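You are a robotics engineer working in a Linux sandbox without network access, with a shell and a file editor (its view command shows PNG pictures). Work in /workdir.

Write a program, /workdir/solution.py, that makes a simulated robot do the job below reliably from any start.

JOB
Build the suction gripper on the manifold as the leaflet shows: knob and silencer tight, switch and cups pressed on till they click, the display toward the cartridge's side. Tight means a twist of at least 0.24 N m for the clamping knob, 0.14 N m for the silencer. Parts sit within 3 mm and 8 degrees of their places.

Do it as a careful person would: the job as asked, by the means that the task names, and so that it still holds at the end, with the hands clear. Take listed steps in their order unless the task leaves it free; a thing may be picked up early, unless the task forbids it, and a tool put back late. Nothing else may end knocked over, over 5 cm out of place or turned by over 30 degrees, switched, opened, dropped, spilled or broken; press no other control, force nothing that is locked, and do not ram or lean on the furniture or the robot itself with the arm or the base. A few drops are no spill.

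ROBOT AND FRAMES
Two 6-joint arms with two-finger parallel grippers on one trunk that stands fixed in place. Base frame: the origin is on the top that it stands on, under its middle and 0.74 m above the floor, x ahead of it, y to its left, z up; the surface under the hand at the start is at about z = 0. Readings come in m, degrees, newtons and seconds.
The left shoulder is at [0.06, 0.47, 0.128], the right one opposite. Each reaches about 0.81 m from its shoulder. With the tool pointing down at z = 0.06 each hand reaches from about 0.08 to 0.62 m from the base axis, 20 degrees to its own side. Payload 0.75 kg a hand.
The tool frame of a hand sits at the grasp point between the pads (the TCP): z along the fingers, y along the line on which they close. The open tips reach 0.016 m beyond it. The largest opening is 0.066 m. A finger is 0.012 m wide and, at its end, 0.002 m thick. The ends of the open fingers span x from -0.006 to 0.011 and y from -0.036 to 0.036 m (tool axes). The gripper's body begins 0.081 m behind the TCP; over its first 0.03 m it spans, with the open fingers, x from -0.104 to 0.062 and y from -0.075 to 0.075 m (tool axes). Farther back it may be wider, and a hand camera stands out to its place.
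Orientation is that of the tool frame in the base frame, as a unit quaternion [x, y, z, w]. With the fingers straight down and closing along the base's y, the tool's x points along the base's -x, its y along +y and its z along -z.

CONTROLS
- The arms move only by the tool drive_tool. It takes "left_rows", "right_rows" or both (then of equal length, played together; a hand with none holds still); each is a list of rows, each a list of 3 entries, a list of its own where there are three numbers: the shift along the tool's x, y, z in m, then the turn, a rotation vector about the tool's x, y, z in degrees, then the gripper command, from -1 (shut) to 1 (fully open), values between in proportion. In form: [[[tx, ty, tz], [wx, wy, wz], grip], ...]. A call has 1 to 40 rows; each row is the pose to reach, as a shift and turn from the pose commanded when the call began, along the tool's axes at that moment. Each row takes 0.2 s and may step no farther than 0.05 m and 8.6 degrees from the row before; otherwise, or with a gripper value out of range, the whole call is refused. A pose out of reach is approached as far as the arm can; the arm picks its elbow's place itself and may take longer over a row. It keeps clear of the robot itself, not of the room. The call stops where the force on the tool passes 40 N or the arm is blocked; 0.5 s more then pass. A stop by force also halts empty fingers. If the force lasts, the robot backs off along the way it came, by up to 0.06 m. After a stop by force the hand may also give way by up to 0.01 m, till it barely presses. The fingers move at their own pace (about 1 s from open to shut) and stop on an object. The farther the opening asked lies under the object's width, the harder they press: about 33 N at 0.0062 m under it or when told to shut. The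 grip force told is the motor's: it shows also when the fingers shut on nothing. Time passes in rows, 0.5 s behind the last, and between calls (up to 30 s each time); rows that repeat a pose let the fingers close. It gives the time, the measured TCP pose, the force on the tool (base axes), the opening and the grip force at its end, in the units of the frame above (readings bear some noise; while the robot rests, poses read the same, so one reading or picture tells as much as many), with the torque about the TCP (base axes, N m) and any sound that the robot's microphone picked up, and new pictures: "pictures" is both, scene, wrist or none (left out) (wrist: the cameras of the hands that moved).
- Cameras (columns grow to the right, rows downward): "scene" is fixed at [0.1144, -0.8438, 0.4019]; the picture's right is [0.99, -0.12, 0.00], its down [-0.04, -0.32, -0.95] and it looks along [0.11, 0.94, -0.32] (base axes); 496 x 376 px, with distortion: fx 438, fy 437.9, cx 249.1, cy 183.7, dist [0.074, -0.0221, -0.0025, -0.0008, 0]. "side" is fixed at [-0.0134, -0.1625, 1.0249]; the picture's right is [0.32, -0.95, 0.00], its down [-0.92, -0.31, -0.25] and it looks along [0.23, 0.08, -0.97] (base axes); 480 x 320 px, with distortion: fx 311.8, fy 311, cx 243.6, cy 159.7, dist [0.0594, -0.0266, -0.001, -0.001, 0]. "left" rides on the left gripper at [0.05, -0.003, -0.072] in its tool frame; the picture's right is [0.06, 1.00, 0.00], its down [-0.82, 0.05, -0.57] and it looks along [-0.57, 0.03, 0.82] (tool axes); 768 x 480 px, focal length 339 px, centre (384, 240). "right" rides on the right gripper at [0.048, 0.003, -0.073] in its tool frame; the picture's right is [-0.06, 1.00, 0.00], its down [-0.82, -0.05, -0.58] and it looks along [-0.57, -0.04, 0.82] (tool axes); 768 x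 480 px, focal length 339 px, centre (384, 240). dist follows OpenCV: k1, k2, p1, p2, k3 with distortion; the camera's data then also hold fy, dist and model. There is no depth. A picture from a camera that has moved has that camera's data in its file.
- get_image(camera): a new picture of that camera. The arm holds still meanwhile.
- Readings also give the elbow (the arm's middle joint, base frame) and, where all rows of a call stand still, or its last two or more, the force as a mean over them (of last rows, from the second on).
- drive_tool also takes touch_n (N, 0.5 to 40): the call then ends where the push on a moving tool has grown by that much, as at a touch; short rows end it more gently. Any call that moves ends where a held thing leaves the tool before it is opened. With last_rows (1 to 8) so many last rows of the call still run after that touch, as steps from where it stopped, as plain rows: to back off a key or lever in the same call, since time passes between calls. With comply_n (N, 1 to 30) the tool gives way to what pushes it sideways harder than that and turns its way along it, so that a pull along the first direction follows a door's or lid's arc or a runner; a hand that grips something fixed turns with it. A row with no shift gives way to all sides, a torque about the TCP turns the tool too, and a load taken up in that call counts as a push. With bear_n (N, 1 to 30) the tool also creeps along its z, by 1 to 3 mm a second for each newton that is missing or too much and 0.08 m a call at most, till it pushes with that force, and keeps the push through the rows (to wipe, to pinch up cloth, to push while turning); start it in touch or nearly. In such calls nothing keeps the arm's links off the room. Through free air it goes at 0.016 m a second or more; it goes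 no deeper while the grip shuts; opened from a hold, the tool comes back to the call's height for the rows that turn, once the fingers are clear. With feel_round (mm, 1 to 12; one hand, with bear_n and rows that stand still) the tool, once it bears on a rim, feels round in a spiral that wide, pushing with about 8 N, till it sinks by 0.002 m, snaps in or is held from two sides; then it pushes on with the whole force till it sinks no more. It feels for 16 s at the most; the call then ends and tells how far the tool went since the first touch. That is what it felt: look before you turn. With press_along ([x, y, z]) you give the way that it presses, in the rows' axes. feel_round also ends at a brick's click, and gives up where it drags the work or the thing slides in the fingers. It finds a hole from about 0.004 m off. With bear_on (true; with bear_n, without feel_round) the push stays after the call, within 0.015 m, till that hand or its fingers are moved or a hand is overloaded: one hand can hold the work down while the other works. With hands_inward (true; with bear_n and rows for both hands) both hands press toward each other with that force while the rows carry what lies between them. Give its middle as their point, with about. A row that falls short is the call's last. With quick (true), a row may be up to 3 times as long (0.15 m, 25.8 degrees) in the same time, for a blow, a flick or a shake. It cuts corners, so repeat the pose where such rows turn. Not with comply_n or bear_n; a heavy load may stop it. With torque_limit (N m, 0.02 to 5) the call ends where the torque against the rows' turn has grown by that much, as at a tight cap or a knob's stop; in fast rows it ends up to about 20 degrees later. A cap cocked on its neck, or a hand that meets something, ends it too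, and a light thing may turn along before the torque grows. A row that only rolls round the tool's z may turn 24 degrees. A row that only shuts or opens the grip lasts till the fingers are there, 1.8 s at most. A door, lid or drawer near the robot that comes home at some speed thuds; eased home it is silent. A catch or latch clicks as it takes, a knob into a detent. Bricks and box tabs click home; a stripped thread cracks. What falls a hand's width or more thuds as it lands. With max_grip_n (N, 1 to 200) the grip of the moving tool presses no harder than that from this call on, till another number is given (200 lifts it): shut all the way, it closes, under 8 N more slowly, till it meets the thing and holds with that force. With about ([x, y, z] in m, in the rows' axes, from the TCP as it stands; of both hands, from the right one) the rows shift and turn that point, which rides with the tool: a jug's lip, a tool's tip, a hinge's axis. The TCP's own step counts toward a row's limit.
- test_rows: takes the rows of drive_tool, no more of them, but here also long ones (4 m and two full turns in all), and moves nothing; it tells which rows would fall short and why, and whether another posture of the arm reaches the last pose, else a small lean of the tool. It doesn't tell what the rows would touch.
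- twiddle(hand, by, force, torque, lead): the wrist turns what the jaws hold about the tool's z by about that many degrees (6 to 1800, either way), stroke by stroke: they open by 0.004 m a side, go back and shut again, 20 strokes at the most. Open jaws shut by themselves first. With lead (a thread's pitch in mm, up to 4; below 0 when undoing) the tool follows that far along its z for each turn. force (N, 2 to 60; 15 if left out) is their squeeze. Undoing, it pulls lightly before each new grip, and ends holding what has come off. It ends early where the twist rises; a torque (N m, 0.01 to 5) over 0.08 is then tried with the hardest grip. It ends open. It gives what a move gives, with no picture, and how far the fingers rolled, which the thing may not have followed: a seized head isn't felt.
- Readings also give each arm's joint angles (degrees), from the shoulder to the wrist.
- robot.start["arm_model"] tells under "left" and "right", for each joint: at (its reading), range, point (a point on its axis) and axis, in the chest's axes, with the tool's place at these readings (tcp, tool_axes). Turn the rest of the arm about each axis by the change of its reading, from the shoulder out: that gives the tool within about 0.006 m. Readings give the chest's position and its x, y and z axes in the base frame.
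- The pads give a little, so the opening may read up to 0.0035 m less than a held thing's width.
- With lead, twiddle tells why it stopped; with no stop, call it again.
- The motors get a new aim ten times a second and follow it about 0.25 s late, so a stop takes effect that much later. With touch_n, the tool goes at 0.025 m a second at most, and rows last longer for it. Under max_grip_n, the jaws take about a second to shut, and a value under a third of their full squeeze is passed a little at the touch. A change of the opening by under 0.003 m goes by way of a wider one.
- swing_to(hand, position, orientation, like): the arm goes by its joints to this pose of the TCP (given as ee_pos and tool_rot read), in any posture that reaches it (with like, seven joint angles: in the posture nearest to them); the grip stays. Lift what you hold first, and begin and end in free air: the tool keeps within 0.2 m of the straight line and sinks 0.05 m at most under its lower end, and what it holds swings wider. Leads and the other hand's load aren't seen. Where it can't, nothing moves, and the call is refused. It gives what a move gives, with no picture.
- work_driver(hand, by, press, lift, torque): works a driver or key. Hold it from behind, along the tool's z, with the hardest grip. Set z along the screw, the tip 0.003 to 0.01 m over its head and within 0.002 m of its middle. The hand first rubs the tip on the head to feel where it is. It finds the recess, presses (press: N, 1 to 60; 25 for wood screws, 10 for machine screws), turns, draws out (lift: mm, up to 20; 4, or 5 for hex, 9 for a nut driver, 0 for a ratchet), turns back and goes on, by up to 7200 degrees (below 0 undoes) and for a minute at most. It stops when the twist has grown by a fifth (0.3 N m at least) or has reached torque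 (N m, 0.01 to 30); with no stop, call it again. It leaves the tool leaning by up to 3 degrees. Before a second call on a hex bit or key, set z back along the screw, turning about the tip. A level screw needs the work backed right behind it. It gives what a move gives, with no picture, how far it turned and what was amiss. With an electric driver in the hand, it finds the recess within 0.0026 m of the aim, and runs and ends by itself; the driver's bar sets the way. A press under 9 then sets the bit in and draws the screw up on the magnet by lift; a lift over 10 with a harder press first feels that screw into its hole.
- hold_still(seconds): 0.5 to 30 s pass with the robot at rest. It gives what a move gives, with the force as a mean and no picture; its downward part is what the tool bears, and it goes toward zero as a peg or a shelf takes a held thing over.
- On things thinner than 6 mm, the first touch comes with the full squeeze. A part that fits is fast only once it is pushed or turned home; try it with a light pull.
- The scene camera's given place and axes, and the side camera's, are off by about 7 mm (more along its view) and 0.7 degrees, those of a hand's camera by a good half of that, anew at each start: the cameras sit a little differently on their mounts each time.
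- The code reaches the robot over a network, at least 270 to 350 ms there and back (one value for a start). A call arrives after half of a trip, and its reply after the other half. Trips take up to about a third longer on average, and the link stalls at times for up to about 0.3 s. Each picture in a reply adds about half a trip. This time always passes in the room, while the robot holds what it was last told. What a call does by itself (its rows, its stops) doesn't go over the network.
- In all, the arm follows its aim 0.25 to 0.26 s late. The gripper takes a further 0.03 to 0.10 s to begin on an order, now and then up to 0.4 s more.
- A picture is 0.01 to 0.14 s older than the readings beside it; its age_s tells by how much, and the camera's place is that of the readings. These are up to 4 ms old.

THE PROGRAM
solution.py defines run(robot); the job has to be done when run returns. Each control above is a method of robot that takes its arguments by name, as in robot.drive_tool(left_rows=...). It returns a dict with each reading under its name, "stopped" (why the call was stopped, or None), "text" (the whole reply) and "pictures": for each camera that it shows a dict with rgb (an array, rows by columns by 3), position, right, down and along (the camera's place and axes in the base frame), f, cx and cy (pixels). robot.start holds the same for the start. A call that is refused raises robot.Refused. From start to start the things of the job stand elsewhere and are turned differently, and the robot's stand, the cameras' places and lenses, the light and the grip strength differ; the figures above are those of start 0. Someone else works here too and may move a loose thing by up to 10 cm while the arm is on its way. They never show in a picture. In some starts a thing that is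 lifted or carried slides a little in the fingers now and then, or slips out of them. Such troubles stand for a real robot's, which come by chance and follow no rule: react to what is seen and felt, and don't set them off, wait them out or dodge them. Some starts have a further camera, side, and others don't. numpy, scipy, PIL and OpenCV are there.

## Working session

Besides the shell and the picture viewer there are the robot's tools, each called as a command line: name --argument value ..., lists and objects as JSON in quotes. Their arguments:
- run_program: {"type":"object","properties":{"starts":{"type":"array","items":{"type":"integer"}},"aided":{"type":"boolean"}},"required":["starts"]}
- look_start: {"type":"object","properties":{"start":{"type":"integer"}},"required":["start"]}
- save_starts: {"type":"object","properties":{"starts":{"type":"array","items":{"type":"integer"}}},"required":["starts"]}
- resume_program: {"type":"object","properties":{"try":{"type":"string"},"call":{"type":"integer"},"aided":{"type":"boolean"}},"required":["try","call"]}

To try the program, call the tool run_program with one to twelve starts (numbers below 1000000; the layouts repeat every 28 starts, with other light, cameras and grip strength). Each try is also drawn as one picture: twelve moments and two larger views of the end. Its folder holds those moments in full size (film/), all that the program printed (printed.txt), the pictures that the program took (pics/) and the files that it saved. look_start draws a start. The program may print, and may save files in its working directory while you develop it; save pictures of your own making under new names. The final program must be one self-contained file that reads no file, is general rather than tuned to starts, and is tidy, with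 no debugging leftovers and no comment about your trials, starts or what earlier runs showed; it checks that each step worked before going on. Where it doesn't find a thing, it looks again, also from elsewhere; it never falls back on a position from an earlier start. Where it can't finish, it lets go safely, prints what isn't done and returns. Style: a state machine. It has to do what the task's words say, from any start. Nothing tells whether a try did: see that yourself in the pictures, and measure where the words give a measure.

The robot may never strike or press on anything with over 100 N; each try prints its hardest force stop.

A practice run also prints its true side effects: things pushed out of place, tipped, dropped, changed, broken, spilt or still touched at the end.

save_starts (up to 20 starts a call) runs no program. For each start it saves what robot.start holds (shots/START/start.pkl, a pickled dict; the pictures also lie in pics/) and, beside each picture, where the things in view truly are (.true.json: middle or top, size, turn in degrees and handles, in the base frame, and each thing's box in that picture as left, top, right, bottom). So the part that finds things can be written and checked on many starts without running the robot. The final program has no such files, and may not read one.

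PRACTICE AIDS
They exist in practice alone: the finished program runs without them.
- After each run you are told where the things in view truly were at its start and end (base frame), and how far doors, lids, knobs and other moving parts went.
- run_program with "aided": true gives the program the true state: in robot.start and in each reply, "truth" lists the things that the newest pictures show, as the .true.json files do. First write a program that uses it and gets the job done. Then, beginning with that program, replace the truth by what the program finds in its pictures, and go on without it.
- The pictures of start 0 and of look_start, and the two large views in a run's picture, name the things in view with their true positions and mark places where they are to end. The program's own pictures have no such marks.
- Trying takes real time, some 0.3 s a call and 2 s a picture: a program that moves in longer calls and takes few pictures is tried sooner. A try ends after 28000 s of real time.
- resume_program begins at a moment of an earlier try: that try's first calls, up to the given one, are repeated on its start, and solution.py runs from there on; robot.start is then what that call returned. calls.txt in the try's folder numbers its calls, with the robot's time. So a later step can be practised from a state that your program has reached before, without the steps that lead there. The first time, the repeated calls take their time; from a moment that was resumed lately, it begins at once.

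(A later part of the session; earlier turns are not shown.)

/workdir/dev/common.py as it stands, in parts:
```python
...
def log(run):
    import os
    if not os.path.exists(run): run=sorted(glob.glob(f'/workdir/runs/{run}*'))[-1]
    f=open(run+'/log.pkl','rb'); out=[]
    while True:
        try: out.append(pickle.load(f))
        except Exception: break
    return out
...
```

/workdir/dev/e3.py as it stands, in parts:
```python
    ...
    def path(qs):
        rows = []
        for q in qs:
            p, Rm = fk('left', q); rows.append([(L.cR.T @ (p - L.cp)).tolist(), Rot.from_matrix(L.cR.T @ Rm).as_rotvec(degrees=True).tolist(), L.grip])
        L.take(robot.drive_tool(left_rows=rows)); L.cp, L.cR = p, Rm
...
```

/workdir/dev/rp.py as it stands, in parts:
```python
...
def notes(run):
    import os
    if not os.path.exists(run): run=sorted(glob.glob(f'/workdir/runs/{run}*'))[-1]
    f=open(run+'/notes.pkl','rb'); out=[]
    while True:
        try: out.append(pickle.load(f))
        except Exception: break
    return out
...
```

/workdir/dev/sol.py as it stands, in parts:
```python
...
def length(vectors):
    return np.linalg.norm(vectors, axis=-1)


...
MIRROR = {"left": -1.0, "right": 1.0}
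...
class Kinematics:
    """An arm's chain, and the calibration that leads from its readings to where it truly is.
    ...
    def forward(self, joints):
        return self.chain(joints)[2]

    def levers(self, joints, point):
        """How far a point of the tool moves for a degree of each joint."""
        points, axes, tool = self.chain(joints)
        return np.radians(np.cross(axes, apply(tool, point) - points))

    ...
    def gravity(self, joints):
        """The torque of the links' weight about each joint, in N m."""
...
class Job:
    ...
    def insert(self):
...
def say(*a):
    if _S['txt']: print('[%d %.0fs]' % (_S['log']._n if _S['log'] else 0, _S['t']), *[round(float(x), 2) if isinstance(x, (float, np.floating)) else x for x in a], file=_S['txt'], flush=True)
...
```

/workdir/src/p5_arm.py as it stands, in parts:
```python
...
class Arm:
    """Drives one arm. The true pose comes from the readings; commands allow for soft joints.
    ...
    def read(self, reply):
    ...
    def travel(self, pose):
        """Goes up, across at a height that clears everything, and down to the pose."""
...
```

```bash
cd /workdir && grep -n "roll" runs/011_start36/dbg.txt | cut -c1-220 | head -22; tail -45 runs/011_start36/dbg.txt | cut -c1-220
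```

```text
3:[2 625s]   roll 130 129.3 None [334.16  -0.03  97.57] T [ 0.26 -0.02 -0.02] F [0.9 0.9 3. ] 34.7
6:[4 630s]   roll -150 -149.8 None [334.78   1.47 100.04] T [ 0.01 -0.04  0.02] F [-1.3 -1.4 -0.7] 43.9
12:[9 644s]   roll 130 129.0 None [332.94   2.06  92.19] T [ 0.55  0.15 -0.07] F [ 2.2  2.  -7.8] 32.3
15:[11 649s]   roll -150 -149.9 None [334.31  -0.06  92.37] T [0.01 0.08 0.03] F [ 0.3  0.7 -1.4] 44.2
24:[19 660s]   roll 130 -117.3 stopped in row 4 (right hand): the torque grew by the amount asked; the commanded pose is now the measured one [332.98   1.72  93.44] T [-0.12 -0.04  0.04] F [2.2 3.8 4.5] 32.0
26:[21 663s]   roll -100 -100.9 None [332.68   1.5   93.72] T [0.1  0.01 0.01] F [-3.9 -5.7 -2.1] 44.2
29:[25 668s]   roll -101.8 -101.9 None [332.77   1.71  93.83] T [-0.01 -0.05  0.04] F [1.7 3.8 2.6] 33.3
31:[27 670s]   roll -102.8 -103.0 None [332.76   1.71  93.83] T [-0.06 -0.07  0.06] F [1.9 3.2 2.2] 33.3
33:[29 672s]   roll -103.8 -103.9 None [332.77   1.71  93.74] T [-0.06 -0.03  0.01] F [2.5 3.4 2.4] 33.3
35:[31 675s]   roll -104.8 -104.8 None [332.67   1.71  93.74] T [-0.1  -0.09  0.03] F [1.9 3.1 1. ] 33.3
37:[33 677s]   roll -105.8 -105.7 None [332.76   1.82  93.74] T [0.48 0.08 0.05] F [-3.7 -7.9 -0.4] 33.3
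39:[35 680s]   roll -110.8 -110.8 None [332.77   1.72  93.74] T [0.13 0.18 0.08] F [-2.7 -5.2 -0.2] 33.0
41:[37 682s]   roll -115.8 -116.1 None [332.77   1.72  93.64] T [0.17 0.21 0.07] F [-3.3 -4.3  0.1] 33.0
43:[39 684s]   roll -120.8 -120.7 None [332.66   1.73  93.54] T [-0.01 -0.06  0.02] F [1.6 2.5 2. ] 33.0
45:[41 686s]   roll -125.8 -125.9 None [332.67   1.63  93.54] T [-0.22 -0.05  0.02] F [ 1.2  2.  -0.7] 33.0
47:[43 689s]   roll -130.8 -130.9 None [332.77   1.63  93.54] T [-0.33  0.06  0.07] F [-2.  -3.2 -0.6] 33.0
49:[45 691s]   roll -135.8 -135.6 None [332.77   1.53  93.44] T [-0.43 -0.12  0.08] F [3.1 6.1 4.9] 33.0
51:[47 694s]   roll -132.8 -133.9 None [332.67   1.63  93.44] T [-0.08 -0.05 -0.01] F [ 2.2  3.1 -0.8] 33.0
53:[49 696s]   roll -129.8 -130.9 None [332.67   1.73  93.44] T [ 0.12  0.02 -0.06] F [-3.  -4.4 -4.5] 33.0
55:[51 698s]   roll -126.8 -127.9 None [332.67   1.73  93.34] T [ 0.15 -0.04 -0.03] F [-1.2 -2.8 -0.9] 33.0
57:[53 700s]   roll -123.8 -125.0 None [332.67   1.72  93.34] T [-0.02 -0.02 -0.08] F [1.4 3.3 0.4] 33.0
59:[55 703s]   roll -120.8 -122.0 None [332.67   1.72  93.34] T [-0.03 -0.05 -0.04] F [3.3 3.3 3.3] 33.0
[145 819s] gripped 23.5 25.0
[146 820s] held 0.55 125 [ 1.75 -0.05  0.68  0.34 -0.58  0.02] slid 0.71 0.89 [ 1.99 -0.17  0.82  0.71  0.14  0.02] open 23.5
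[146 820s]   truth silencer [-1.2  0.2 -1. ] yaw -32.0 tilt 1 mine 0.98
[146 820s] STATE carry
[148 826s] STATE align
[149 827s] held 0.86 126 [-0.05  0.01  0.07 -0.05  0.05  0.  ] slid 0.36 0.26 [ 1.64  0.51  0.37  0.22 14.47 -0.13] open 23.5
[149 827s]   truth silencer [-1.5 -0.1 -0.7] yaw -16.0 tilt 7 mine 7.41
[149 827s] base 0.9 39 [ 0.84 -0.14 -0.22  0.08 -0.17 -0.26]
[150 829s]   steer [-4.18  4.8  -0.79] [ 0.05  1.   -1.  ]
[151 831s]   steer [-0.24 -0.21  5.29] [ 1. -1.  1.]
[152 832s]   steer [ 0.66 -1.   -1.32] [ 1. -1.  1.]
[153 834s]   steer [-1.5   3.92 -2.88] [ 1.  1. -1.]
[154 835s]   steer [ 0.54 -0.31 -3.13] [ 1. -1.  1.]
[155 836s]   steer [-1.51  3.88 -2.39] [ 1.  1. -1.]
[156 838s]   steer [ 1.76 -2.05 -1.44] [ 1. -1.  1.]
[157 839s]   steer [0.51 0.78 4.89] [ 1.  1. -1.]
[158 841s]   steer [0.34 1.08 0.18] [ 0.01 -1.   -0.38]
[159 842s] held 0.84 127 [ 0.04 -0.01 -0.08 -0.04  0.04  0.  ] slid 0.39 0.45 [-5.99 -0.21  7.35 -0.27  9.    0.1 ] open 23.5
[159 842s]   truth silencer [-1.1 -0.3 -0.9] yaw -17.0 tilt 5 mine 4.83
[159 842s] base 1.0 17 [ 0.8   0.21  0.11  0.   -0.01  0.15]
[159 842s]   steer [ 0.38  1.11 -3.65] [ 0.01 -1.   -0.38]
[160 844s]   steer [ 0.92 -1.7   5.18] [-1.    0.49  1.  ]
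[161 845s]   steer [ 2.21 -3.64  4.17] [-1. -1.  1.]
[162 847s]   steer [ 1.32 -4.22 -2.55] [-1.  1. -1.]
[163 848s]   steer [-0.09 -1.05 -0.74] [ 0.38  1.   -1.  ]
[164 850s]   steer [-0.5   0.25  3.36] [ 0.81  1.   -1.  ]
[165 851s]   steer [-0.95  0.8  -2.37] [ 1.   -1.   -0.94]
[166 853s]   steer [ 0.21  0.86 -6.38] [ 1.  -1.  -0.1]
[167 854s]   steer [1.15 0.31 0.97] [-0.94  1.   -0.1 ]
[168 856s] aligned [ 4.44 -0.69  9.86 -0.02 -4.94 -0.32] F [ 0.6 -2.2 -0.7] open 23.5
[168 856s] Traceback (most recent call last):
  File "solution.py", line 1817, in run
    try: fn(_S['log'])
         ~~^^^^^^^^^^^
  File "solution.py", line 1875, in run
    go(thaw(base64.b64decode(b'eAHs3QVYVUvb+H8wwBZMbCxspAWDWYqt2N2IKBigiF1Yx8LGPAZ2d+dsuxtbRFARUcDu+K29NxsORzn4nHPe9//8r/frdcmCvVfM+sx9z8yatTYEppvTdICR7l+QcY/goLT1/boG/xbctMzo4BHBpYPS+/t19QsI9k7fwEh9MSidh3+f/sEdg0t7GwWlr
    ~~^^^^^^^^^^^^^^^^^^^^^^^^^^^^^^^^^^^^^^^^^^^^^^^^^^^^^^^^^^^^^^^^^^^^^^^^^^^^^^^^^^^^^^^^^^^^^^^^^^^^^^^^^^^^^^^^^^^^^^^^^^^^^^^^^^^^^^^^^^^^^^^^^^^^^^^^^^^^^^^^^^^^^^^^^^^^^^^^^^^^^^^^^^^^^^^^^^^^^^^^^^^^^^^^^^^^^^
  File "solution.py", line 1872, in go
    say('STATE', state.__name__); state = state()
                                          ~~~~~^^
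  File "solution.py", line 1641, in align
    raise Setback(f"the {move.kind.name} did not come in line with its seat")
<run_path>.Setback: the silencer did not come in line with its seat

[168 856s] real 261.04 cpu 5.4
```

```bash
cd /workdir && cat dev/rp.py | head -75; cat > dev/t21.py <<'E'
import sys; sys.path.insert(0,'/workdir/dev')
from rp import *
run,a,b=sys.argv[1],int(sys.argv[2]),int(sys.argv[3])
N=[(n,kw) for n,k,kw in notes(run) if k=='drive' and a<=n<=b]
p=None
for n,kw in N:
    K=Kinematics(kw['side'],np.array([60,-470*MIRROR[kw['side']],128.]))
    load=K.gravity(kw['joints']); sag=Arm.SOFTNESS*load; band=np.array([0.15, 0.15, 0.1, 0.17, 0.24, 0.2]) + 0.092 * abs(load)
    if p is None: print('joints',kw['joints'],'band',band,'sag',sag, 'lev', length(K.levers(kw['joints'],np.zeros(3))))
    else: print(n,'dc',(kw['command']-p['command'])[:5],'dq',(kw['joints']-p['joints'])[:5],'lead',(kw['command']-kw['joints']+sag)[:5])
    p=kw
E
python3 dev/t21.py 011_start36 149 168
```

```text
"""offline replay helpers"""
from common import *
import sol as S
from sol import *
class FakeRobot:
    def __init__(s,st): s.start=st
def views_of(run):
    L=log(run); st=L[0][3]; arms={s:Arm(FakeRobot(st),s) for s in MIRROR}; V=[]
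    for n,name,kw,r in L[1:]:
        if 'left_ee_pos' in r:
            for a in arms.values(): a.read(r)
        for c,p in r['pictures'].items():
            if c in arms:
                rgb(p); v=View(arms[c],p); v.n=n; V.append(v)
    return L,arms,V
def notes(run):
    import os
    if not os.path.exists(run): run=sorted(glob.glob(f'/workdir/runs/{run}*'))[-1]
    f=open(run+'/notes.pkl','rb'); out=[]
    while True:
        try: out.append(pickle.load(f))
        except Exception: break
    return out
def load(run):
    L,arms,V=views_of(run); N=notes(run); tags={n:kw['tag'] for n,k,kw in N if k=='view'}
    c=[kw for n,k,kw in N if k=='cal'][-1]
    for a,x,m in zip(arms.values(),c['cal'],c['mount']): a.kinematics.calibration=x.copy(); a.mount=m
    for v in V: v.place(); v.tag=tags.get(v.n)
    return L,arms,V,shift(*c['place'][:2])@turn(z=c['place'][2])
def things(L,word,n=0):
    for i in list(range(n,-1,-1)):
        if L[i][3].get('truth'): return [t for t in L[i][3]['truth'] if word in t['name'] and ('holder' in word or 'holder' not in t['name'])]
def upright(v,c,size,px,up=Z_AXIS):
    "virtual camera looking at c with 'up' up; size in mm at c"
    d=unit(c-v.eye); r=unit(np.cross(d,up)); u=np.cross(r,d); g=(np.arange(px)-(px-1)/2)*size/px
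    P=c+r*g[None,:,None]-u*g[:,None,None]
    im=v.sample(v.rgb,P,cv2.INTER_CUBIC)
    def proj(X):
        ray=X-v.eye; q=v.eye+ray*(length(c-v.eye)/(ray@d))[...,None]-c
        return np.stack([q@r,-q@u],-1)*px/size+(px-1)/2
    return im,proj
def dots(im,P,col=(255,0,0)):
    for p in P.reshape(-1,2):
        x,y=int(round(p[0])),int(round(p[1]))
        if 0<=x<im.shape[1] and 0<=y<im.shape[0]: im[y,x]=col
def label(im,t): cv2.putText(im,t,(3,13),0,0.42,(255,0,0),1); return im
def sheet(run,ns,size=None,px=380,cols=4,name='a.png'):
    "pictures of calls ns with the noted fits drawn in"
    L,arms,V,M=load(run); N=notes(run); ims=[]; SH={k.name:k.shape for k in KINDS}; SH['manifold']=MANIFOLD
    for v in V:
        if v.n not in ns: continue
        T=[t for n,k,kw in N if n==v.n and k=='view' for t in kw.get('things',[])]
        x0,y0,w,h=size or (0,0,768,480); z=px/w; im=cv2.resize(v.rgb[y0:y0+h,x0:x0+w],None,fx=z,fy=z,interpolation=cv2.INTER_CUBIC if z>1 else cv2.INTER_AREA)
        for (nm,pose),col in zip(T,[(255,0,0),(0,255,255)]*20):
            e=SH[nm].edges_from(apply(inverse(pose),v.eye)); P=apply(pose,e[:,:3]); P=(v.project(P[v.sees(P)])-(x0,y0)+.5)*z-.5
            for d in ((0,0),(1,0),(0,1),(1,1)): dots(im,P+d-.5,col)
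        ims.append(label(im,str(v.n)))
    if name: save(name,grid(ims,cols))
    return ims
PAL=np.array([(0,200,0),(40,100,255),(255,255,255),(255,240,0),(0,0,0),(110,110,130),(190,150,110),(120,0,120)],np.uint8)
_load=load
import functools
@functools.lru_cache(2)
def load(run):
    L,arms,V,M=_load(run)
    for a in arms.values(): a.wood=table_colour([v for v in V[:40] if v.arm is a and v.tag in('survey','calib')])
    return L,arms,V,M
def colours(run,ns,size=None,px=380):
    x0,y0,w,h=size or (0,0,768,480)
    return [cv2.resize(PAL[v.colours][y0:y0+h,x0:x0+w],None,fx=px/w,fy=px/w,interpolation=cv2.INTER_AREA) for v in load(run)[2] if v.n in ns]
def job_at(run,n):
    st=[kw for m,k,kw in notes(run) if k=='state' and m<=n][-1]; return thaw(st['job'])
joints [62.49 51.13 27.21  0.2  94.29  3.2 ] band [0.15 0.96 0.43 0.17 0.25 0.2 ] sag [0.   1.37 0.42 0.   0.08 0.  ] lev [10.3  10.3   6.07  3.48  3.49  0.  ]
150 dc [ 0.16  2.07 -1.64 -0.18  0.94] dq [-0.01  2.44 -2.52 -0.2   1.42] lead [ 0.11  0.93 -0.42 -0.06  0.41]
151 dc [ 0.21 -2.14  2.4   0.    0.  ] dq [ 0.15 -0.34  1.72 -0.08  0.18] lead [ 0.16 -0.87  0.26  0.02  0.22]
152 dc [ 0.   -0.41  0.    0.    0.  ] dq [ 0.05 -0.07 -1.13 -0.02  1.12] lead [ 0.11 -1.22  1.38  0.04 -0.9 ]
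153 dc [ 0.    2.47 -2.21  0.    0.  ] dq [ 0.02  0.17 -0.57  0.01 -0.8 ] lead [ 0.09  1.08 -0.26  0.03 -0.08]
154 dc [ 0.   -2.69  1.71  0.    0.  ] dq [-0.01 -0.52  0.89 -0.01  0.5 ] lead [ 0.11 -1.1   0.55  0.03 -0.59]
155 dc [ 0.    2.57 -1.07  0.    0.  ] dq [ 0.02 -0.19  0.58  0.01 -1.44] lead [ 0.09  1.65 -1.09  0.03  0.86]
156 dc [ 0.   -3.19  2.81  0.    0.  ] dq [ 0.01 -0.8   1.63  0.    0.45] lead [ 0.08 -0.74  0.09  0.03  0.4 ]
157 dc [ 0.    3.06 -1.77  0.    0.  ] dq [-0.01  1.57 -1.81  0.1   0.3 ] lead [ 0.09  0.75  0.13 -0.07  0.1 ]
158 dc [-0.15 -2.05  0.26  0.    0.  ] dq [-0.01 -0.1  -0.7  -0.    0.5 ] lead [-0.05 -1.2   1.09 -0.07 -0.4 ]
159 dc [0. 0. 0. 0. 0.] dq [-0.   -0.04  0.07 -0.   -0.01] lead [-0.05 -1.16  1.02 -0.07 -0.38]
160 dc [-0.16  1.43  0.49  0.    0.  ] dq [-0.15 -0.49  2.61  0.18 -1.29] lead [-0.06  0.77 -1.09 -0.25  0.9 ]
161 dc [ 0.   -2.15  1.58  0.    0.  ] dq [ 0.02 -0.9   1.52  0.01 -0.47] lead [-0.08 -0.5  -1.04 -0.26  1.37]
162 dc [ 0.    1.59 -0.9   0.    0.  ] dq [ 0.02  0.12 -1.53 -0.29  1.24] lead [-0.1   0.98 -0.41  0.04  0.13]
163 dc [ 0.21  0.93 -1.35  0.    0.  ] dq [-0.02  1.22 -1.99  0.09  0.49] lead [ 0.13  0.69  0.24 -0.05 -0.37]
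164 dc [ 0.06  0.22 -0.29  0.    0.  ] dq [ 0.02  0.11  0.59  0.01 -0.81] lead [ 0.18  0.81 -0.64 -0.06  0.45]
165 dc [ 0.05 -1.7   0.03  0.    0.  ] dq [-0.   -0.41 -0.27 -0.    0.15] lead [ 0.23 -0.49 -0.34 -0.06  0.31]
166 dc [0.06 0.   0.35 0.   0.  ] dq [ 0.1  -0.06 -0.65 -0.    0.67] lead [ 0.18 -0.43  0.66 -0.06 -0.37]
167 dc [-0.29  1.76  0.    0.    0.  ] dq [ 0.04  0.88 -0.35  0.01  0.21] lead [-0.15  0.45  1.01 -0.08 -0.58]
168 dc [-0.11  0.   -1.79  0.    0.  ] dq [-0.08  0.53 -0.93  0.01 -0.5 ] lead [-0.18 -0.08  0.16 -0.08 -0.08]
```

```bash
cd /workdir && cat dev/common.py | sed -n 1,65p; cat > dev/t22.py <<'E'
import sys; sys.path.insert(0,'/workdir/dev')
from rp import *
R=[]
for run in ['010_start36','010_start31','010_start47','010_start51','010_start29','010_start40','011_start36']:
    N=[(n,kw) for n,k,kw in notes(run) if k=='drive']
    P={}
    for n,kw in N:
        K=Kinematics(kw['side'],np.array([60,-470*MIRROR[kw['side']],128.]))
        p=P.get(kw['side']); P[kw['side']]=kw
        if p is None or not kw['known']: continue
        load=K.gravity(kw['joints']); sag=Arm.SOFTNESS*load
        d=length(K.forward(kw['command'])[:3,3]-K.forward(p['command'])[:3,3])
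        R.append(np.r_[kw['joints'][2],d,kw['command']-kw['joints']+sag,kw['joints']-p['joints'],kw['command']-p['command']])
R=np.array(R)
for lo,hi in ((20,30),(30,36),(36,45),(45,60),(60,90),(90,170)):
    for dl,dh in ((0,1e-6),(1e-6,2),(2,6),(6,30)):
        m=(R[:,0]>=lo)&(R[:,0]<hi)&(R[:,1]>=dl)&(R[:,1]<dh)&(abs(R[:,17:20]).max(1)<1e-6)
        if m.sum()>3: print((lo,hi),(dl,dh),m.sum(),'lead sd',R[m,2:8].std(0),'dq rms',np.sqrt((R[m,8:14]**2).mean(0)))
E
python3 dev/t22.py
```

```text
import pickle, json, glob, numpy as np, cv2
def start(i): return pickle.load(open(f'/workdir/shots/{i}/start.pkl','rb'))
def truth(i):
    out=[]
    for f in sorted(glob.glob(f'/workdir/shots/{i}/pics/*.true.json')):
        for t in json.load(open(f))['things']:
            if not any(o['name']==t['name'] and o.get('centre')==t.get('centre') for o in out): out.append(t)
    return out
def save(name,rgb): cv2.imwrite('/workdir/v/'+name, np.ascontiguousarray(rgb[...,::-1]) if rgb.ndim==3 else rgb)
def grid(ims,cols):
    h=max(i.shape[0] for i in ims); w=max(i.shape[1] for i in ims)
    rows=(len(ims)+cols-1)//cols
    G=np.zeros((rows*h,cols*w,3),np.uint8)
    for k,i in enumerate(ims): G[k//cols*h:k//cols*h+i.shape[0],k%cols*w:k%cols*w+i.shape[1]]=i
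    return G
def log(run):
    import os
    if not os.path.exists(run): run=sorted(glob.glob(f'/workdir/runs/{run}*'))[-1]
    f=open(run+'/log.pkl','rb'); out=[]
    while True:
        try: out.append(pickle.load(f))
        except Exception: break
    return out
def rgb(p):
    if 'rgb' not in p: p['rgb']=cv2.imdecode(p['png'],1)
    return p['rgb']
import re
def extra(text):
    return [l for l in text.split('\n') if not re.match(r'(time|left_|right_|chest|left joints|right joints)',l)]
def project(p,X):
    X=np.asarray(X,float); Rm=np.array([p['right'],p['down'],p['along']]); c=(X-p['position'])@Rm.T
    x,y=c[...,0]/c[...,2],c[...,1]/c[...,2]
    if 'dist' in p:
        k1,k2,p1,p2,k3=p['dist']; r2=np.minimum(x*x+y*y,1.5); g=1+k1*r2+k2*r2*r2
        x,y=x*g+2*p1*x*y+p2*(r2+2*x*x), y*g+p1*(r2+2*y*y)+2*p2*x*y
    return np.stack([x*p['f']+p['cx'],y*p.get('fy',p['f'])+p['cy']],-1)
def ortho(p,z=0,x0=0.7,x1=-0.1,y0=0.6,y1=-0.55,res=0.002):
    X,Y=np.meshgrid(np.arange(x0,x1,-res),np.arange(y0,y1,-res),indexing='ij')
    uv=project(p,np.stack([X,Y,X*0+z],-1)).astype(np.float32)
    return cv2.remap(rgb(p),uv[...,0],uv[...,1],cv2.INTER_LINEAR)
def pic(L,n): return list(L[n][3]['pictures'].values())[0]
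def crop(im,x0,y0,w,h,z,ticks=20,gamma=1.0):
    c=cv2.resize(np.ascontiguousarray(im[y0:y0+h,x0:x0+w]),None,fx=z,fy=z,interpolation=cv2.INTER_CUBIC)
    if gamma!=1: c=(255*(c/255.)**gamma).astype(np.uint8)
    if ticks:
        for x in range(-(-x0//ticks)*ticks,x0+w,ticks):
            X=int((x-x0+.5)*z); cv2.line(c,(X,0),(X,6),(0,255,255)); cv2.putText(c,str(x),(X-12,17),0,0.38,(0,255,255))
        for y in range(-(-y0//ticks)*ticks,y0+h,ticks):
            Y=int((y-y0+.5)*z); cv2.line(c,(0,Y),(6,Y),(0,255,255)); cv2.putText(c,str(y),(7,Y+4),0,0.38,(0,255,255))
    return c
def plot(series,w=400,h=260,title='',xr=None,yr=None,lines=False):
    im=np.full((h,w,3),255,np.uint8); X=np.concatenate([np.ravel(s[0]) for s in series]); Y=np.concatenate([np.ravel(s[1]) for s in series])
    xr=xr or (X.min(),X.max()+1e-9); yr=yr or (Y.min(),Y.max()+1e-9)
    f=lambda x,y:(int(40+(x-xr[0])/(xr[1]-xr[0])*(w-50)),int(h-22-(y-yr[0])/(yr[1]-yr[0])*(h-42)))
    for k in range(5):
        x=xr[0]+(xr[1]-xr[0])*k/4; y=yr[0]+(yr[1]-yr[0])*k/4
        cv2.line(im,f(x,yr[0]),f(x,yr[1]),(225,225,225)); cv2.line(im,f(xr[0],y),f(xr[1],y),(225,225,225))
        cv2.putText(im,f'{x:.3g}',(f(x,y)[0]-14,h-6),0,0.35,(0,0,0)); cv2.putText(im,f'{y:.3g}',(0,f(x,y)[1]+3),0,0.35,(0,0,0))
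    if yr[0]<0<yr[1]: cv2.line(im,f(xr[0],0),f(xr[1],0),(120,120,120))
    for s,c in zip(series,[(220,0,0),(0,140,0),(0,0,230),(230,140,0),(160,0,200),(0,170,190),(0,0,0)]*9):
        P=[f(x,y) for x,y in zip(np.ravel(s[0]),np.ravel(s[1]))]
        for i,p in enumerate(P):
            cv2.circle(im,p,2,c,-1)
            if lines and i: cv2.line(im,P[i-1],p,c)
    cv2.putText(im,title,(45,13),0,0.45,(0,0,0)); return im
(20, 30) (0, 1e-06) 79 lead sd [0.13 0.85 1.08 0.12 0.61 0.22] dq rms [0.02 0.22 0.39 0.04 0.28 0.05]
(20, 30) (2, 6) 14 lead sd [0.2  0.66 0.81 0.08 0.69 0.08] dq rms [0.04 0.84 1.64 0.09 0.84 0.08]
(20, 30) (6, 30) 39 lead sd [0.15 1.03 0.77 0.08 0.55 0.09] dq rms [0.1  0.6  1.14 0.1  0.73 0.12]
(30, 36) (0, 1e-06) 50 lead sd [0.12 0.8  0.63 0.11 0.4  0.21] dq rms [0.03 0.09 0.2  0.03 0.15 0.05]
(30, 36) (2, 6) 10 lead sd [0.12 0.71 0.36 0.1  0.25 0.09] dq rms [0.14 0.41 0.79 0.06 0.23 0.06]
(30, 36) (6, 30) 19 lead sd [0.13 0.86 0.51 0.07 0.3  0.09] dq rms [0.11 0.44 0.87 0.08 0.51 0.14]
(36, 45) (0, 1e-06) 74 lead sd [0.15 0.8  0.74 0.13 0.45 0.21] dq rms [0.03 0.1  0.2  0.07 0.16 0.05]
(36, 45) (1e-06, 2) 4 lead sd [0.09 0.24 0.67 0.07 0.21 0.04] dq rms [0.02 0.08 0.19 0.01 0.25 0.05]
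(36, 45) (2, 6) 19 lead sd [0.18 0.74 0.72 0.1  0.46 0.09] dq rms [0.09 0.38 0.48 0.05 0.37 0.11]
(36, 45) (6, 30) 24 lead sd [0.12 0.96 0.83 0.1  0.5  0.13] dq rms [0.1  0.27 0.64 0.12 0.55 0.14]
(45, 60) (0, 1e-06) 109 lead sd [0.14 0.71 0.51 0.12 0.33 0.2 ] dq rms [0.03 0.1  0.13 0.07 0.15 0.1 ]
(45, 60) (1e-06, 2) 8 lead sd [0.22 0.62 0.41 0.15 0.12 0.12] dq rms [0.05 0.09 0.08 0.04 0.13 0.05]
(45, 60) (2, 6) 25 lead sd [0.17 0.76 0.32 0.09 0.24 0.12] dq rms [0.09 0.22 0.29 0.12 0.2  0.11]
(45, 60) (6, 30) 22 lead sd [0.15 0.95 0.38 0.1  0.33 0.15] dq rms [0.12 0.36 0.53 0.08 0.42 0.16]
(60, 90) (0, 1e-06) 262 lead sd [0.14 0.72 0.38 0.15 0.22 0.22] dq rms [0.05 0.11 0.09 0.06 0.1  0.08]
(60, 90) (1e-06, 2) 34 lead sd [0.14 0.47 0.32 0.13 0.16 0.12] dq rms [0.08 0.06 0.22 0.05 0.17 0.09]
(60, 90) (2, 6) 65 lead sd [0.15 0.6  0.29 0.13 0.21 0.11] dq rms [0.12 0.31 0.29 0.06 0.25 0.12]
(60, 90) (6, 30) 19 lead sd [0.15 0.87 0.28 0.11 0.2  0.12] dq rms [0.06 0.08 0.34 0.07 0.26 0.12]
(90, 170) (0, 1e-06) 398 lead sd [0.19 0.44 0.33 0.19 0.2  0.32] dq rms [0.08 0.12 0.07 0.06 0.08 0.15]
(90, 170) (1e-06, 2) 34 lead sd [0.21 0.46 0.35 0.18 0.18 0.25] dq rms [0.12 0.18 0.17 0.14 0.15 0.22]
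(90, 170) (2, 6) 65 lead sd [0.24 0.76 0.38 0.27 0.2  0.33] dq rms [0.16 0.42 0.21 0.14 0.22 0.24]
(90, 170) (6, 30) 8 lead sd [0.1  0.64 0.31 0.06 0.14 0.12] dq rms [0.15 0.2  0.15 0.14 0.22 0.19]
```

```bash
cd /workdir && cat > dev/t23.py <<'E'
import sys; sys.path.insert(0,'/workdir/dev')
from rp import *
for run in ['010_start31','011_start36']:
    L=log(run); N=[(n,kw) for n,k,kw in notes(run) if k=='drive']
    P={}; c=0
    for n,kw in N:
        K=Kinematics(kw['side'],np.array([60,-470*MIRROR[kw['side']],128.]))
        p=P.get(kw['side']); P[kw['side']]=kw
        if p is None or not kw['known']: continue
        d=length(K.forward(kw['command'])[:3,3]-K.forward(p['command'])[:3,3])
        if d<1e-6 and kw['joints'][2]<30 and c<14: c+=1; print(run,n,len(L[n][2][kw['side']+'_rows']),kw['joints']-p['joints'], 'dt %.2f'%(L[n][3]['time']-L[n-1][3]['time']))
L=log('011_start36'); N={n:kw for n,k,kw in notes('011_start36') if k=='drive'}
K=Kinematics('left',np.array([60,470,128.]))
for n in range(149,169): print(n,K.forward(N[n]['command'])[:3,3], np.array(L[n][2]['left_rows'][-1][0])*1000, np.array(L[n][2]['left_rows'][-1][1]), (N[n]['command']-N[n]['joints'])[4].round(2))
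print(L[160][3]['text'])
E
python3 dev/t23.py
```

```text
010_start31 7 1 [-0.    0.14 -0.28 -0.    0.1   0.  ] dt 1.00
010_start31 29 1 [0. 0. 0. 0. 0. 0.] dt 1.00
010_start31 52 1 [ 0.02 -0.02  0.3   0.01 -0.29  0.  ] dt 1.00
010_start31 58 1 [-0.03  0.05 -0.11  0.09  0.02  0.  ] dt 1.00
010_start31 62 1 [-0.01 -0.04  0.18 -0.   -0.1   0.  ] dt 1.00
010_start31 76 1 [-0.01  0.03 -0.03 -0.    0.    0.1 ] dt 1.00
010_start31 80 1 [-0.    0.02  0.5  -0.   -0.42  0.2 ] dt 1.00
010_start31 104 1 [-0.13  0.01  0.02  0.09  0.01  0.  ] dt 1.00
010_start31 217 1 [-0.01  0.02 -0.03 -0.    0.05  0.  ] dt 1.10
010_start31 236 2 [ 0.01 -0.73  1.14  0.   -0.9   0.  ] dt 1.60
010_start31 237 1 [ 0.01 -0.03 -0.01  0.    0.01  0.  ] dt 1.00
010_start31 263 1 [ 0.01  0.   -0.01  0.   -0.01  0.  ] dt 1.00
010_start31 266 1 [ 0.01 -0.02 -0.    0.    0.01  0.  ] dt 1.10
010_start31 277 1 [-0.01  0.04 -0.06 -0.    0.06  0.  ] dt 1.00
011_start36 149 1 [-0.   -0.    0.08  0.   -0.03  0.  ] dt 1.10
011_start36 159 1 [-0.   -0.04  0.07 -0.   -0.01  0.  ] dt 1.10
149 [333.41 -54.52 142.43] [-0.  0.  0.] [ 0. -0.  0.] 0.83
150 [332.89 -55.66 129.79] [ 1.12 -0.91 12.62] [-0.23  1.35  0.55] 0.35
151 [328.34 -51.57 138.58] [ 4.72 -1.92 -9.43] [0.01 0.26 0.21] 0.16
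152 [328.3  -51.48 142.81] [-0.4  -0.01 -4.21] [ 0.02 -0.41 -0.  ] -0.95
153 [330.76 -56.27 129.66] [-3.7  -0.2  13.72] [-0.01  0.26  0.  ] -0.15
154 [328.78 -52.42 147.94] [  2.11   0.13 -18.66] [ 0.05 -0.99 -0.  ] -0.65
155 [330.08 -54.95 127.41] [-0.02 -0.03 20.73] [-0.07  1.5   0.  ] 0.79
156 [326.89 -48.75 144.58] [  5.03   0.27 -17.83] [ 0.02 -0.37 -0.  ] 0.34
157 [328.94 -52.74 123.  ] [-1.93 -0.12 21.95] [-0.06  1.29  0.  ] 0.04
158 [329.93 -51.35 142.62] [ -1.15   1.48 -19.6 ] [ 0.07 -1.79 -0.15] -0.46
159 [329.93 -51.35 142.62] [ 0. -0.  0.] [-0. -0. -0.] -0.44
160 [330.96 -49.68 125.23] [ 3.11  1.81 17.12] [-0.11  1.92 -0.16] 0.84
161 [329.13 -46.17 138.54] [  2.7    0.15 -13.62] [ 0.03 -0.57 -0.  ] 1.32
162 [330.2  -48.22 127.21] [-1.13 -0.07 11.51] [-0.03  0.7   0.  ] 0.07
163 [329.82 -52.07 125.05] [-2.93 -2.26  2.44] [ 0.04 -0.42  0.2 ] -0.42
164 [329.54 -52.99 124.43] [-0.59 -0.7   0.69] [ 0.01 -0.07  0.06] 0.39
165 [329.04 -53.01 141.76] [ -1.48  -0.51 -17.28] [ 0.09 -1.67  0.04] 0.24
166 [328.15 -52.56 139.81] [ 1.07 -0.54  1.84] [-0.01  0.35  0.06] -0.43
167 [330.84 -51.27 121.77] [ 1.97  3.07 17.92] [-0.12  1.76 -0.29] -0.64
168 [333.83 -54.47 131.58] [-5.14  0.94 -9.38] [ 0.07 -1.79 -0.12] -0.14
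time: 843.6
left_ee_pos: [0.3292, -0.0494, 0.111]
left_tool_rot: [0.499, 0.866, -0.02, 0.029]
left_wrist_force: [4.1, -9.2, 6.2]
left_wrist_torque: [0.08, 0.03, 0.04]
left_opening: 0.0235
left_finger_force: 32.8
left_joint angles: [62.6, 52.8, 0.0, 28.0, 0.2, 95.2, 2.6]
left_elbow: [0.187, 0.226, 0.2618]
right_ee_pos: [0.3519, -0.4717, 0.2301]
right_tool_rot: [-0.04, 0.999, 0.002, -0.018]
right_wrist_force: [-0.1, 0.0, -1.0]
right_wrist_torque: [0.01, -0.03, 0.01]
right_opening: 0.0656
right_finger_force: 0.0
right_joint angles: [-0.4, -11.4, 0.0, 102.2, 0.1, 91.3, -5.0]
right_elbow: [0.059, -0.4701, 0.434]
left joints allow a turn about the tool's z of: [170.0, -170.0]
chest position: [0.0002, 0.0, 0.128]
chest axes: [[1.0, 0.0, 0.0], [0.0, 1.0, 0.0], [0.0, 0.0, 1.0]]
```

```bash
cd /workdir && cat > dev/x_noise.py <<'E'
def run(robot):
    arm = Arm(robot, 'left'); K = arm.kinematics
    pose = K.forward(np.array([30, 42, 28, 0, 100, 0.]))
    arm.travel(pose); say(arm.joints)
    def test(name, rows, n=8, **kw):
        out = []
        for i in range(n):
            s = 1 if i % 2 else -1
            r = robot.drive_tool(left_rows=[[[s * v / 1000 for v in t], [s * v for v in w], 1] for t, w in rows], **kw); arm.read(r); out.append(arm.joints)
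        out = np.array(out); say(name, 'elbow', out[:, 2], 'wrist', out[:, 4] - 100, 'waist', out[:, 0] - 30)
    z = (0, 0, 0)
    for d in (0.001, 0.05, 0.2, 0.5, 0.9, 1.5, 3, 10): test('y %g' % d, [((0, d, 0), z)])
    for d in (0.05, 1, 10): test('roll %g' % d, [(z, (0, 0, d))])
    test('10 x 0.3', [((0, 0.3 * k, 0), z) for k in range(1, 11)])
    test('3 hold', [((0, 3, 0), z)] * 4)
    test('3 touch', [((0, 3, 0), z)], touch_n=30)
    test('about', [(z, (0.5, 0, 0))], about=[0, 0, -0.2])
E
python3 dev/build.py dev/x_noise.py
```

```text
1865 lines
```

run_program --starts '[0]' --aided true

```text
start 0: the program ran to its end; ended at 152 s after 123 calls; force stops 0; side effects: none; picture: runs/012_start0/film.png
truly, at the start (base frame, m): ejector cartridge middle [0.282, 0.19, 0.01], turned 74.0 degrees; cross plate middle [0.368, 0.269, 0.006], turned -20.0 degrees; spring plunger middle [0.187, -0.094, 0.025], turned -108.0 degrees; spring plunger middle [0.241, -0.284, 0.025], turned 173.0 degrees; spring plunger middle [0.379, -0.309, 0.025], turned -121.0 degrees; spring plunger middle [0.11, -0.068, 0.025], turned 43.0 degrees; clamping knob middle [0.192, -0.329, 0.014], turned -107.0 degrees; silencer middle [0.325, 0.131, 0.033], turned 67.0 degrees; vacuum switch middle [0.175, 0.36, 0.014], turned -7.0 degrees; suction cup middle [0.401, 0.004, 0.013], turned -135.0 degrees; suction cup middle [0.1, 0.083, 0.013], turned 19.0 degrees; suction cup middle [0.247, -0.109, 0.013], turned -89.0 degrees; suction cup middle [0.417, -0.096, 0.013], turned -95.0 degrees; plunger holder middle [0.29, -0.24, 0.008], turned -90.0 degrees; fittings holder middle [0.192, 0.24, 0.012], turned -102.0 degrees; leaflet middle [0.585, 0.034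, 0.133], turned -90.0 degrees
truly, at the end (base frame, m): ejector cartridge middle [0.282, 0.19, 0.01], turned 74.0 degrees; cross plate middle [0.368, 0.269, 0.006], turned -20.0 degrees; spring plunger middle [0.187, -0.094, 0.025], turned -108.0 degrees; spring plunger middle [0.241, -0.284, 0.025], turned 173.0 degrees; spring plunger middle [0.379, -0.309, 0.025], turned -121.0 degrees; spring plunger middle [0.11, -0.068, 0.025], turned 43.0 degrees; clamping knob middle [0.192, -0.329, 0.014], turned -107.0 degrees; silencer middle [0.325, 0.131, 0.033], turned 67.0 degrees; vacuum switch middle [0.175, 0.36, 0.014], turned -7.0 degrees; suction cup middle [0.401, 0.004, 0.013], turned -135.0 degrees; suction cup middle [0.1, 0.083, 0.013], turned 19.0 degrees; suction cup middle [0.247, -0.109, 0.013], turned -89.0 degrees; suction cup middle [0.417, -0.096, 0.013], turned -95.0 degrees; leaflet middle [0.585, 0.034, 0.133], turned -90.0 degrees; plunger holder middle [0.29, -0.24, 0.008], turned -90.0 degrees; fittings holder middle [0.192, 0.24, 0.012], turned -102.0 degrees
```

```bash
cd /workdir && cat runs/012*/dbg.txt | cut -c1-230
```

```text
[3 6s] [30.06 41.69 27.7  -0.01 99.51  0.1 ]
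[11 14s] y 0.001 elbow [27.6  27.59 27.49 27.48 27.48 27.41 27.41 27.41] wrist [-0.42 -0.43 -0.39 -0.41 -0.42 -0.39 -0.4  -0.4 ] waist [0.06 0.06 0.06 0.05 0.05 0.05 0.02 0.02]
[19 22s] y 0.05 elbow [27.38 27.31 27.31 27.28 27.28 27.28 27.29 27.3 ] wrist [-0.38 -0.38 -0.38 -0.34 -0.34 -0.34 -0.33 -0.33] waist [0.02 0.03 0.03 0.02 0.02 0.02 0.02 0.02]
[27 31s] y 0.2 elbow [27.29 27.26 27.2  27.2  27.2  27.19 27.09 27.07] wrist [-0.34 -0.33 -0.3  -0.3  -0.29 -0.31 -0.12 -0.14] waist [0.01 0.01 0.01 0.01 0.01 0.   0.   0.  ]
[35 39s] y 0.5 elbow [27.11 27.12 27.12 27.21 27.21 27.21 27.24 27.31] wrist [-0.2  -0.2  -0.19 -0.19 -0.19 -0.21 -0.25 -0.29] waist [ 0.    0.    0.    0.    0.    0.01 -0.    0.  ]
[43 48s] y 0.9 elbow [27.3  27.22 27.13 27.19 27.19 27.19 27.19 26.72] wrist [-0.22 -0.21 -0.09 -0.21 -0.2  -0.21 -0.19  0.12] waist [-0.    0.   -0.02 -0.01 -0.01 -0.01 -0.   -0.02]
[51 56s] y 1.5 elbow [26.59 26.9  27.19 27.41 27.47 27.47 27.4  27.4 ] wrist [ 0.2  -0.02 -0.21 -0.3  -0.33 -0.33 -0.3  -0.31] waist [-0.02 -0.03 -0.02 -0.03 -0.03 -0.03 -0.04 -0.03]
[59 65s] y 3 elbow [27.46 27.38 26.31 26.3  26.39 26.38 26.61 26.72] wrist [-0.33 -0.29  0.31  0.28  0.18  0.16  0.11  0.01] waist [0.   0.02 0.03 0.02 0.02 0.01 0.01 0.01]
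[67 73s] y 10 elbow [26.31 26.9  26.9  26.8  27.4  26.79 26.88 26.82] wrist [ 0.27 -0.03  0.01 -0.02 -0.38  0.07 -0.01  0.03] waist [ 0.85 -0.09  0.89 -0.18  0.87  0.06  0.9  -0.03]
[75 81s] roll 0.05 elbow [26.81 26.81 26.81 26.8  26.8  26.79 26.79 26.73] wrist [ 0.02  0.01  0.01  0.01  0.01 -0.   -0.    0.02] waist [-0.07 -0.07 -0.07 -0.06 -0.06 -0.07 -0.07 -0.07]
[83 90s] roll 1 elbow [26.11 27.07 27.41 27.2  27.09 27.01 27.42 27.4 ] wrist [ 0.51 -0.43 -0.51 -0.23 -0.29 -0.12 -0.61 -0.42] waist [-0.07 -0.08 -0.06 -0.09 -0.08 -0.07 -0.09 -0.09]
[91 98s] roll 10 elbow [27.13 25.87 26.31 26.8  27.68 27.33 27.8  27.91] wrist [-0.18  0.68  0.32 -0.11 -0.62 -0.28 -0.63 -0.72] waist [-0.09 -0.07 -0.09 -0.09 -0.11 -0.09 -0.07 -0.06]
[99 121s] 10 x 0.3 elbow [28.29 27.51 27.5  27.9  27.9  27.5  27.3  27.  ] wrist [-0.83 -0.49 -0.58 -0.62 -0.69 -0.38 -0.38 -0.21] waist [-0.07 -0.1  -0.03 -0.05 -0.07 -0.04 -0.02 -0.01]
[107 134s] 3 hold elbow [27.49 27.28 27.07 27.69 27.51 27.72 28.   27.98] wrist [-0.6  -0.4  -0.22 -0.7  -0.5  -0.71 -0.84 -0.84] waist [-0.02 -0.03  0.   -0.02  0.01 -0.03 -0.03 -0.02]
[115 143s] 3 touch elbow [27.61 27.51 27.81 27.72 27.71 27.69 27.68 27.57] wrist [-0.59 -0.59 -0.7  -0.59 -0.6  -0.61 -0.61 -0.54] waist [-0.04  0.   -0.   -0.   -0.01 -0.01 -0.01 -0.02]
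[123 152s] about elbow [27.28 27.3  27.5  26.51 26.52 26.49 27.8  27.81] wrist [-0.22 -0.39 -0.5   0.21  0.22  0.15 -0.51 -0.5 ] waist [-0.02 -0.03 -0.02 -0.02 -0.02 -0.12 -0.12 -0.14]
[123 152s] real 106.98 cpu 1.34
```

```bash
cd /workdir && python3 - <<'E'
s=open('dev/x_noise.py').read()
i=s.index("    for d in (0.001")
s=s[:i].replace("say(name, 'elbow', out[:, 2], 'wrist', out[:, 4] - 100, 'waist', out[:, 0] - 30)","say(name, 'sd', out.std(0), 'wrist', out[:, 4] - 100)").replace('n=8','n=16')+'''    test('10', [((0, 10, 0), z)])
    test('10 touch', [((0, 10, 0), z)], touch_n=30)
    test('20', [((0, 20, 0), z)])
    test('20 touch', [((0, 20, 0), z)], touch_n=30)
    test('20 in 3 touch', [((0, 7 * k, 0), z) for k in (1, 2, 3)], touch_n=30)
    test('20 then small', [((0, k, 0), z) for k in (15, 19, 19.5, 19.8, 19.9, 20)])
    test('10 torque', [((0, 10, 0), (0, 0, 1))], torque_limit=3)
    test('roll torque', [(z, (0, 0, 20))], torque_limit=3)
    test('roll', [(z, (0, 0, 20))])
'''
open('dev/x_noise.py','w').write(s)
E
python3 dev/build.py dev/x_noise.py
```

```text
1868 lines
```

run_program --starts '[0]' --aided true

```text
start 0: the program ran to its end; ended at 201 s after 147 calls; force stops 0; side effects: none; picture: runs/013_start0/film.png
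truly, at the start (base frame, m): ejector cartridge middle [0.282, 0.19, 0.01], turned 74.0 degrees; cross plate middle [0.368, 0.269, 0.006], turned -20.0 degrees; spring plunger middle [0.187, -0.094, 0.025], turned -108.0 degrees; spring plunger middle [0.241, -0.284, 0.025], turned 173.0 degrees; spring plunger middle [0.379, -0.309, 0.025], turned -121.0 degrees; spring plunger middle [0.11, -0.068, 0.025], turned 43.0 degrees; clamping knob middle [0.192, -0.329, 0.014], turned -107.0 degrees; silencer middle [0.325, 0.131, 0.033], turned 67.0 degrees; vacuum switch middle [0.175, 0.36, 0.014], turned -7.0 degrees; suction cup middle [0.401, 0.004, 0.013], turned -135.0 degrees; suction cup middle [0.1, 0.083, 0.013], turned 19.0 degrees; suction cup middle [0.247, -0.109, 0.013], turned -89.0 degrees; suction cup middle [0.417, -0.096, 0.013], turned -95.0 degrees; plunger holder middle [0.29, -0.24, 0.008], turned -90.0 degrees; fittings holder middle [0.192, 0.24, 0.012], turned -102.0 degrees; leaflet middle [0.585, 0.034, 0.133], turned -90.0 degrees
truly, at the end (base frame, m): ejector cartridge middle [0.282, 0.19, 0.01], turned 74.0 degrees; cross plate middle [0.368, 0.269, 0.006], turned -20.0 degrees; spring plunger middle [0.187, -0.094, 0.025], turned -108.0 degrees; spring plunger middle [0.241, -0.284, 0.025], turned 173.0 degrees; spring plunger middle [0.379, -0.309, 0.025], turned -121.0 degrees; spring plunger middle [0.11, -0.068, 0.025], turned 43.0 degrees; clamping knob middle [0.192, -0.329, 0.014], turned -107.0 degrees; silencer middle [0.325, 0.131, 0.033], turned 67.0 degrees; vacuum switch middle [0.175, 0.36, 0.014], turned -7.0 degrees; suction cup middle [0.401, 0.004, 0.013], turned -135.0 degrees; suction cup middle [0.1,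 0.083, 0.013], turned 19.0 degrees; suction cup middle [0.247, -0.109, 0.013], turned -89.0 degrees; suction cup middle [0.417, -0.096, 0.013], turned -95.0 degrees; leaflet middle [0.585, 0.034, 0.133], turned -90.0 degrees; plunger holder middle [0.29, -0.24, 0.008], turned -90.0 degrees; fittings holder middle [0.192, 0.24, 0.012], turned -102.0 degrees
```

```bash
cd /workdir && cat runs/013*/dbg.txt | cut -c1-230
```

```text
[3 6s] [29.97 41.31 28.5   0.09 99.09  0.1 ]
[19 22s] 10 sd [0.46 0.17 0.57 0.01 0.35 0.36] wrist [-1.   -0.68 -1.02 -0.4  -0.2  -0.18 -0.17 -0.13 -0.19 -0.16 -0.28 -0.18 -0.97 -0.9  -0.92 -0.44]
[35 43s] 10 touch sd [0.42 0.05 0.68 0.01 0.38 0.35] wrist [ 0.09  0.18 -0.   -0.25 -0.32 -0.32 -0.37 -0.43 -0.62 -0.9  -1.02 -1.09 -0.97 -0.82 -0.5  -0.41]
[51 61s] 20 sd [1.19 0.24 0.81 0.05 0.44 0.85] wrist [-0.49 -0.41 -0.31 -0.21  0.22  0.51  0.29  0.49 -0.03 -1.01 -0.6  -0.49 -0.44 -0.39 -0.79 -0.7 ]
[67 88s] 20 touch sd [0.95 0.24 0.71 0.06 0.35 0.84] wrist [-0.47 -0.1   0.49  0.43  0.58  0.69  0.56  0.7   0.39  0.02  0.19  0.1  -0.46  0.09 -0.    0.11]
[83 115s] 20 in 3 touch sd [1.01 0.15 0.59 0.1  0.33 0.91] wrist [ 0.31  0.37 -0.01 -0.61  0.1  -0.1   0.01 -0.59 -0.12 -0.62 -0.49 -0.42 -0.37 -0.28 -0.59 -0.72]
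[99 148s] 20 then small sd [0.99 0.07 0.48 0.09 0.27 0.89] wrist [-0.51  0.09 -0.01 -0.3  -0.74 -0.51 -0.43 -0.57 -0.3  -0.55  0.08 -0.43 -0.3  -0.4   0.07  0.11]
[115 166s] 10 torque sd [0.45 0.17 1.02 0.11 0.62 0.78] wrist [-0.21  0.5   0.72 -1.   -0.46 -0.6  -0.81 -0.99 -0.64 -1.3  -1.01 -1.5   0.27 -0.68 -1.08 -1.11]
[131 183s] roll torque sd [0.03 0.12 0.43 0.07 0.31 9.69] wrist [-0.9  -0.79 -1.3  -0.61 -0.49 -0.68 -1.54 -1.41 -0.91 -0.98 -1.07 -1.05 -1.22 -1.41 -1.29 -1.4 ]
[147 200s] roll sd [0.01 0.04 0.35 0.08 0.22 9.72] wrist [-1.15 -1.33 -0.97 -0.92 -1.28 -0.7  -0.76 -1.23 -1.31 -1.02 -1.41 -1.23 -0.88 -1.28 -0.79 -0.91]
[147 200s] real 146.57 cpu 0.92
```

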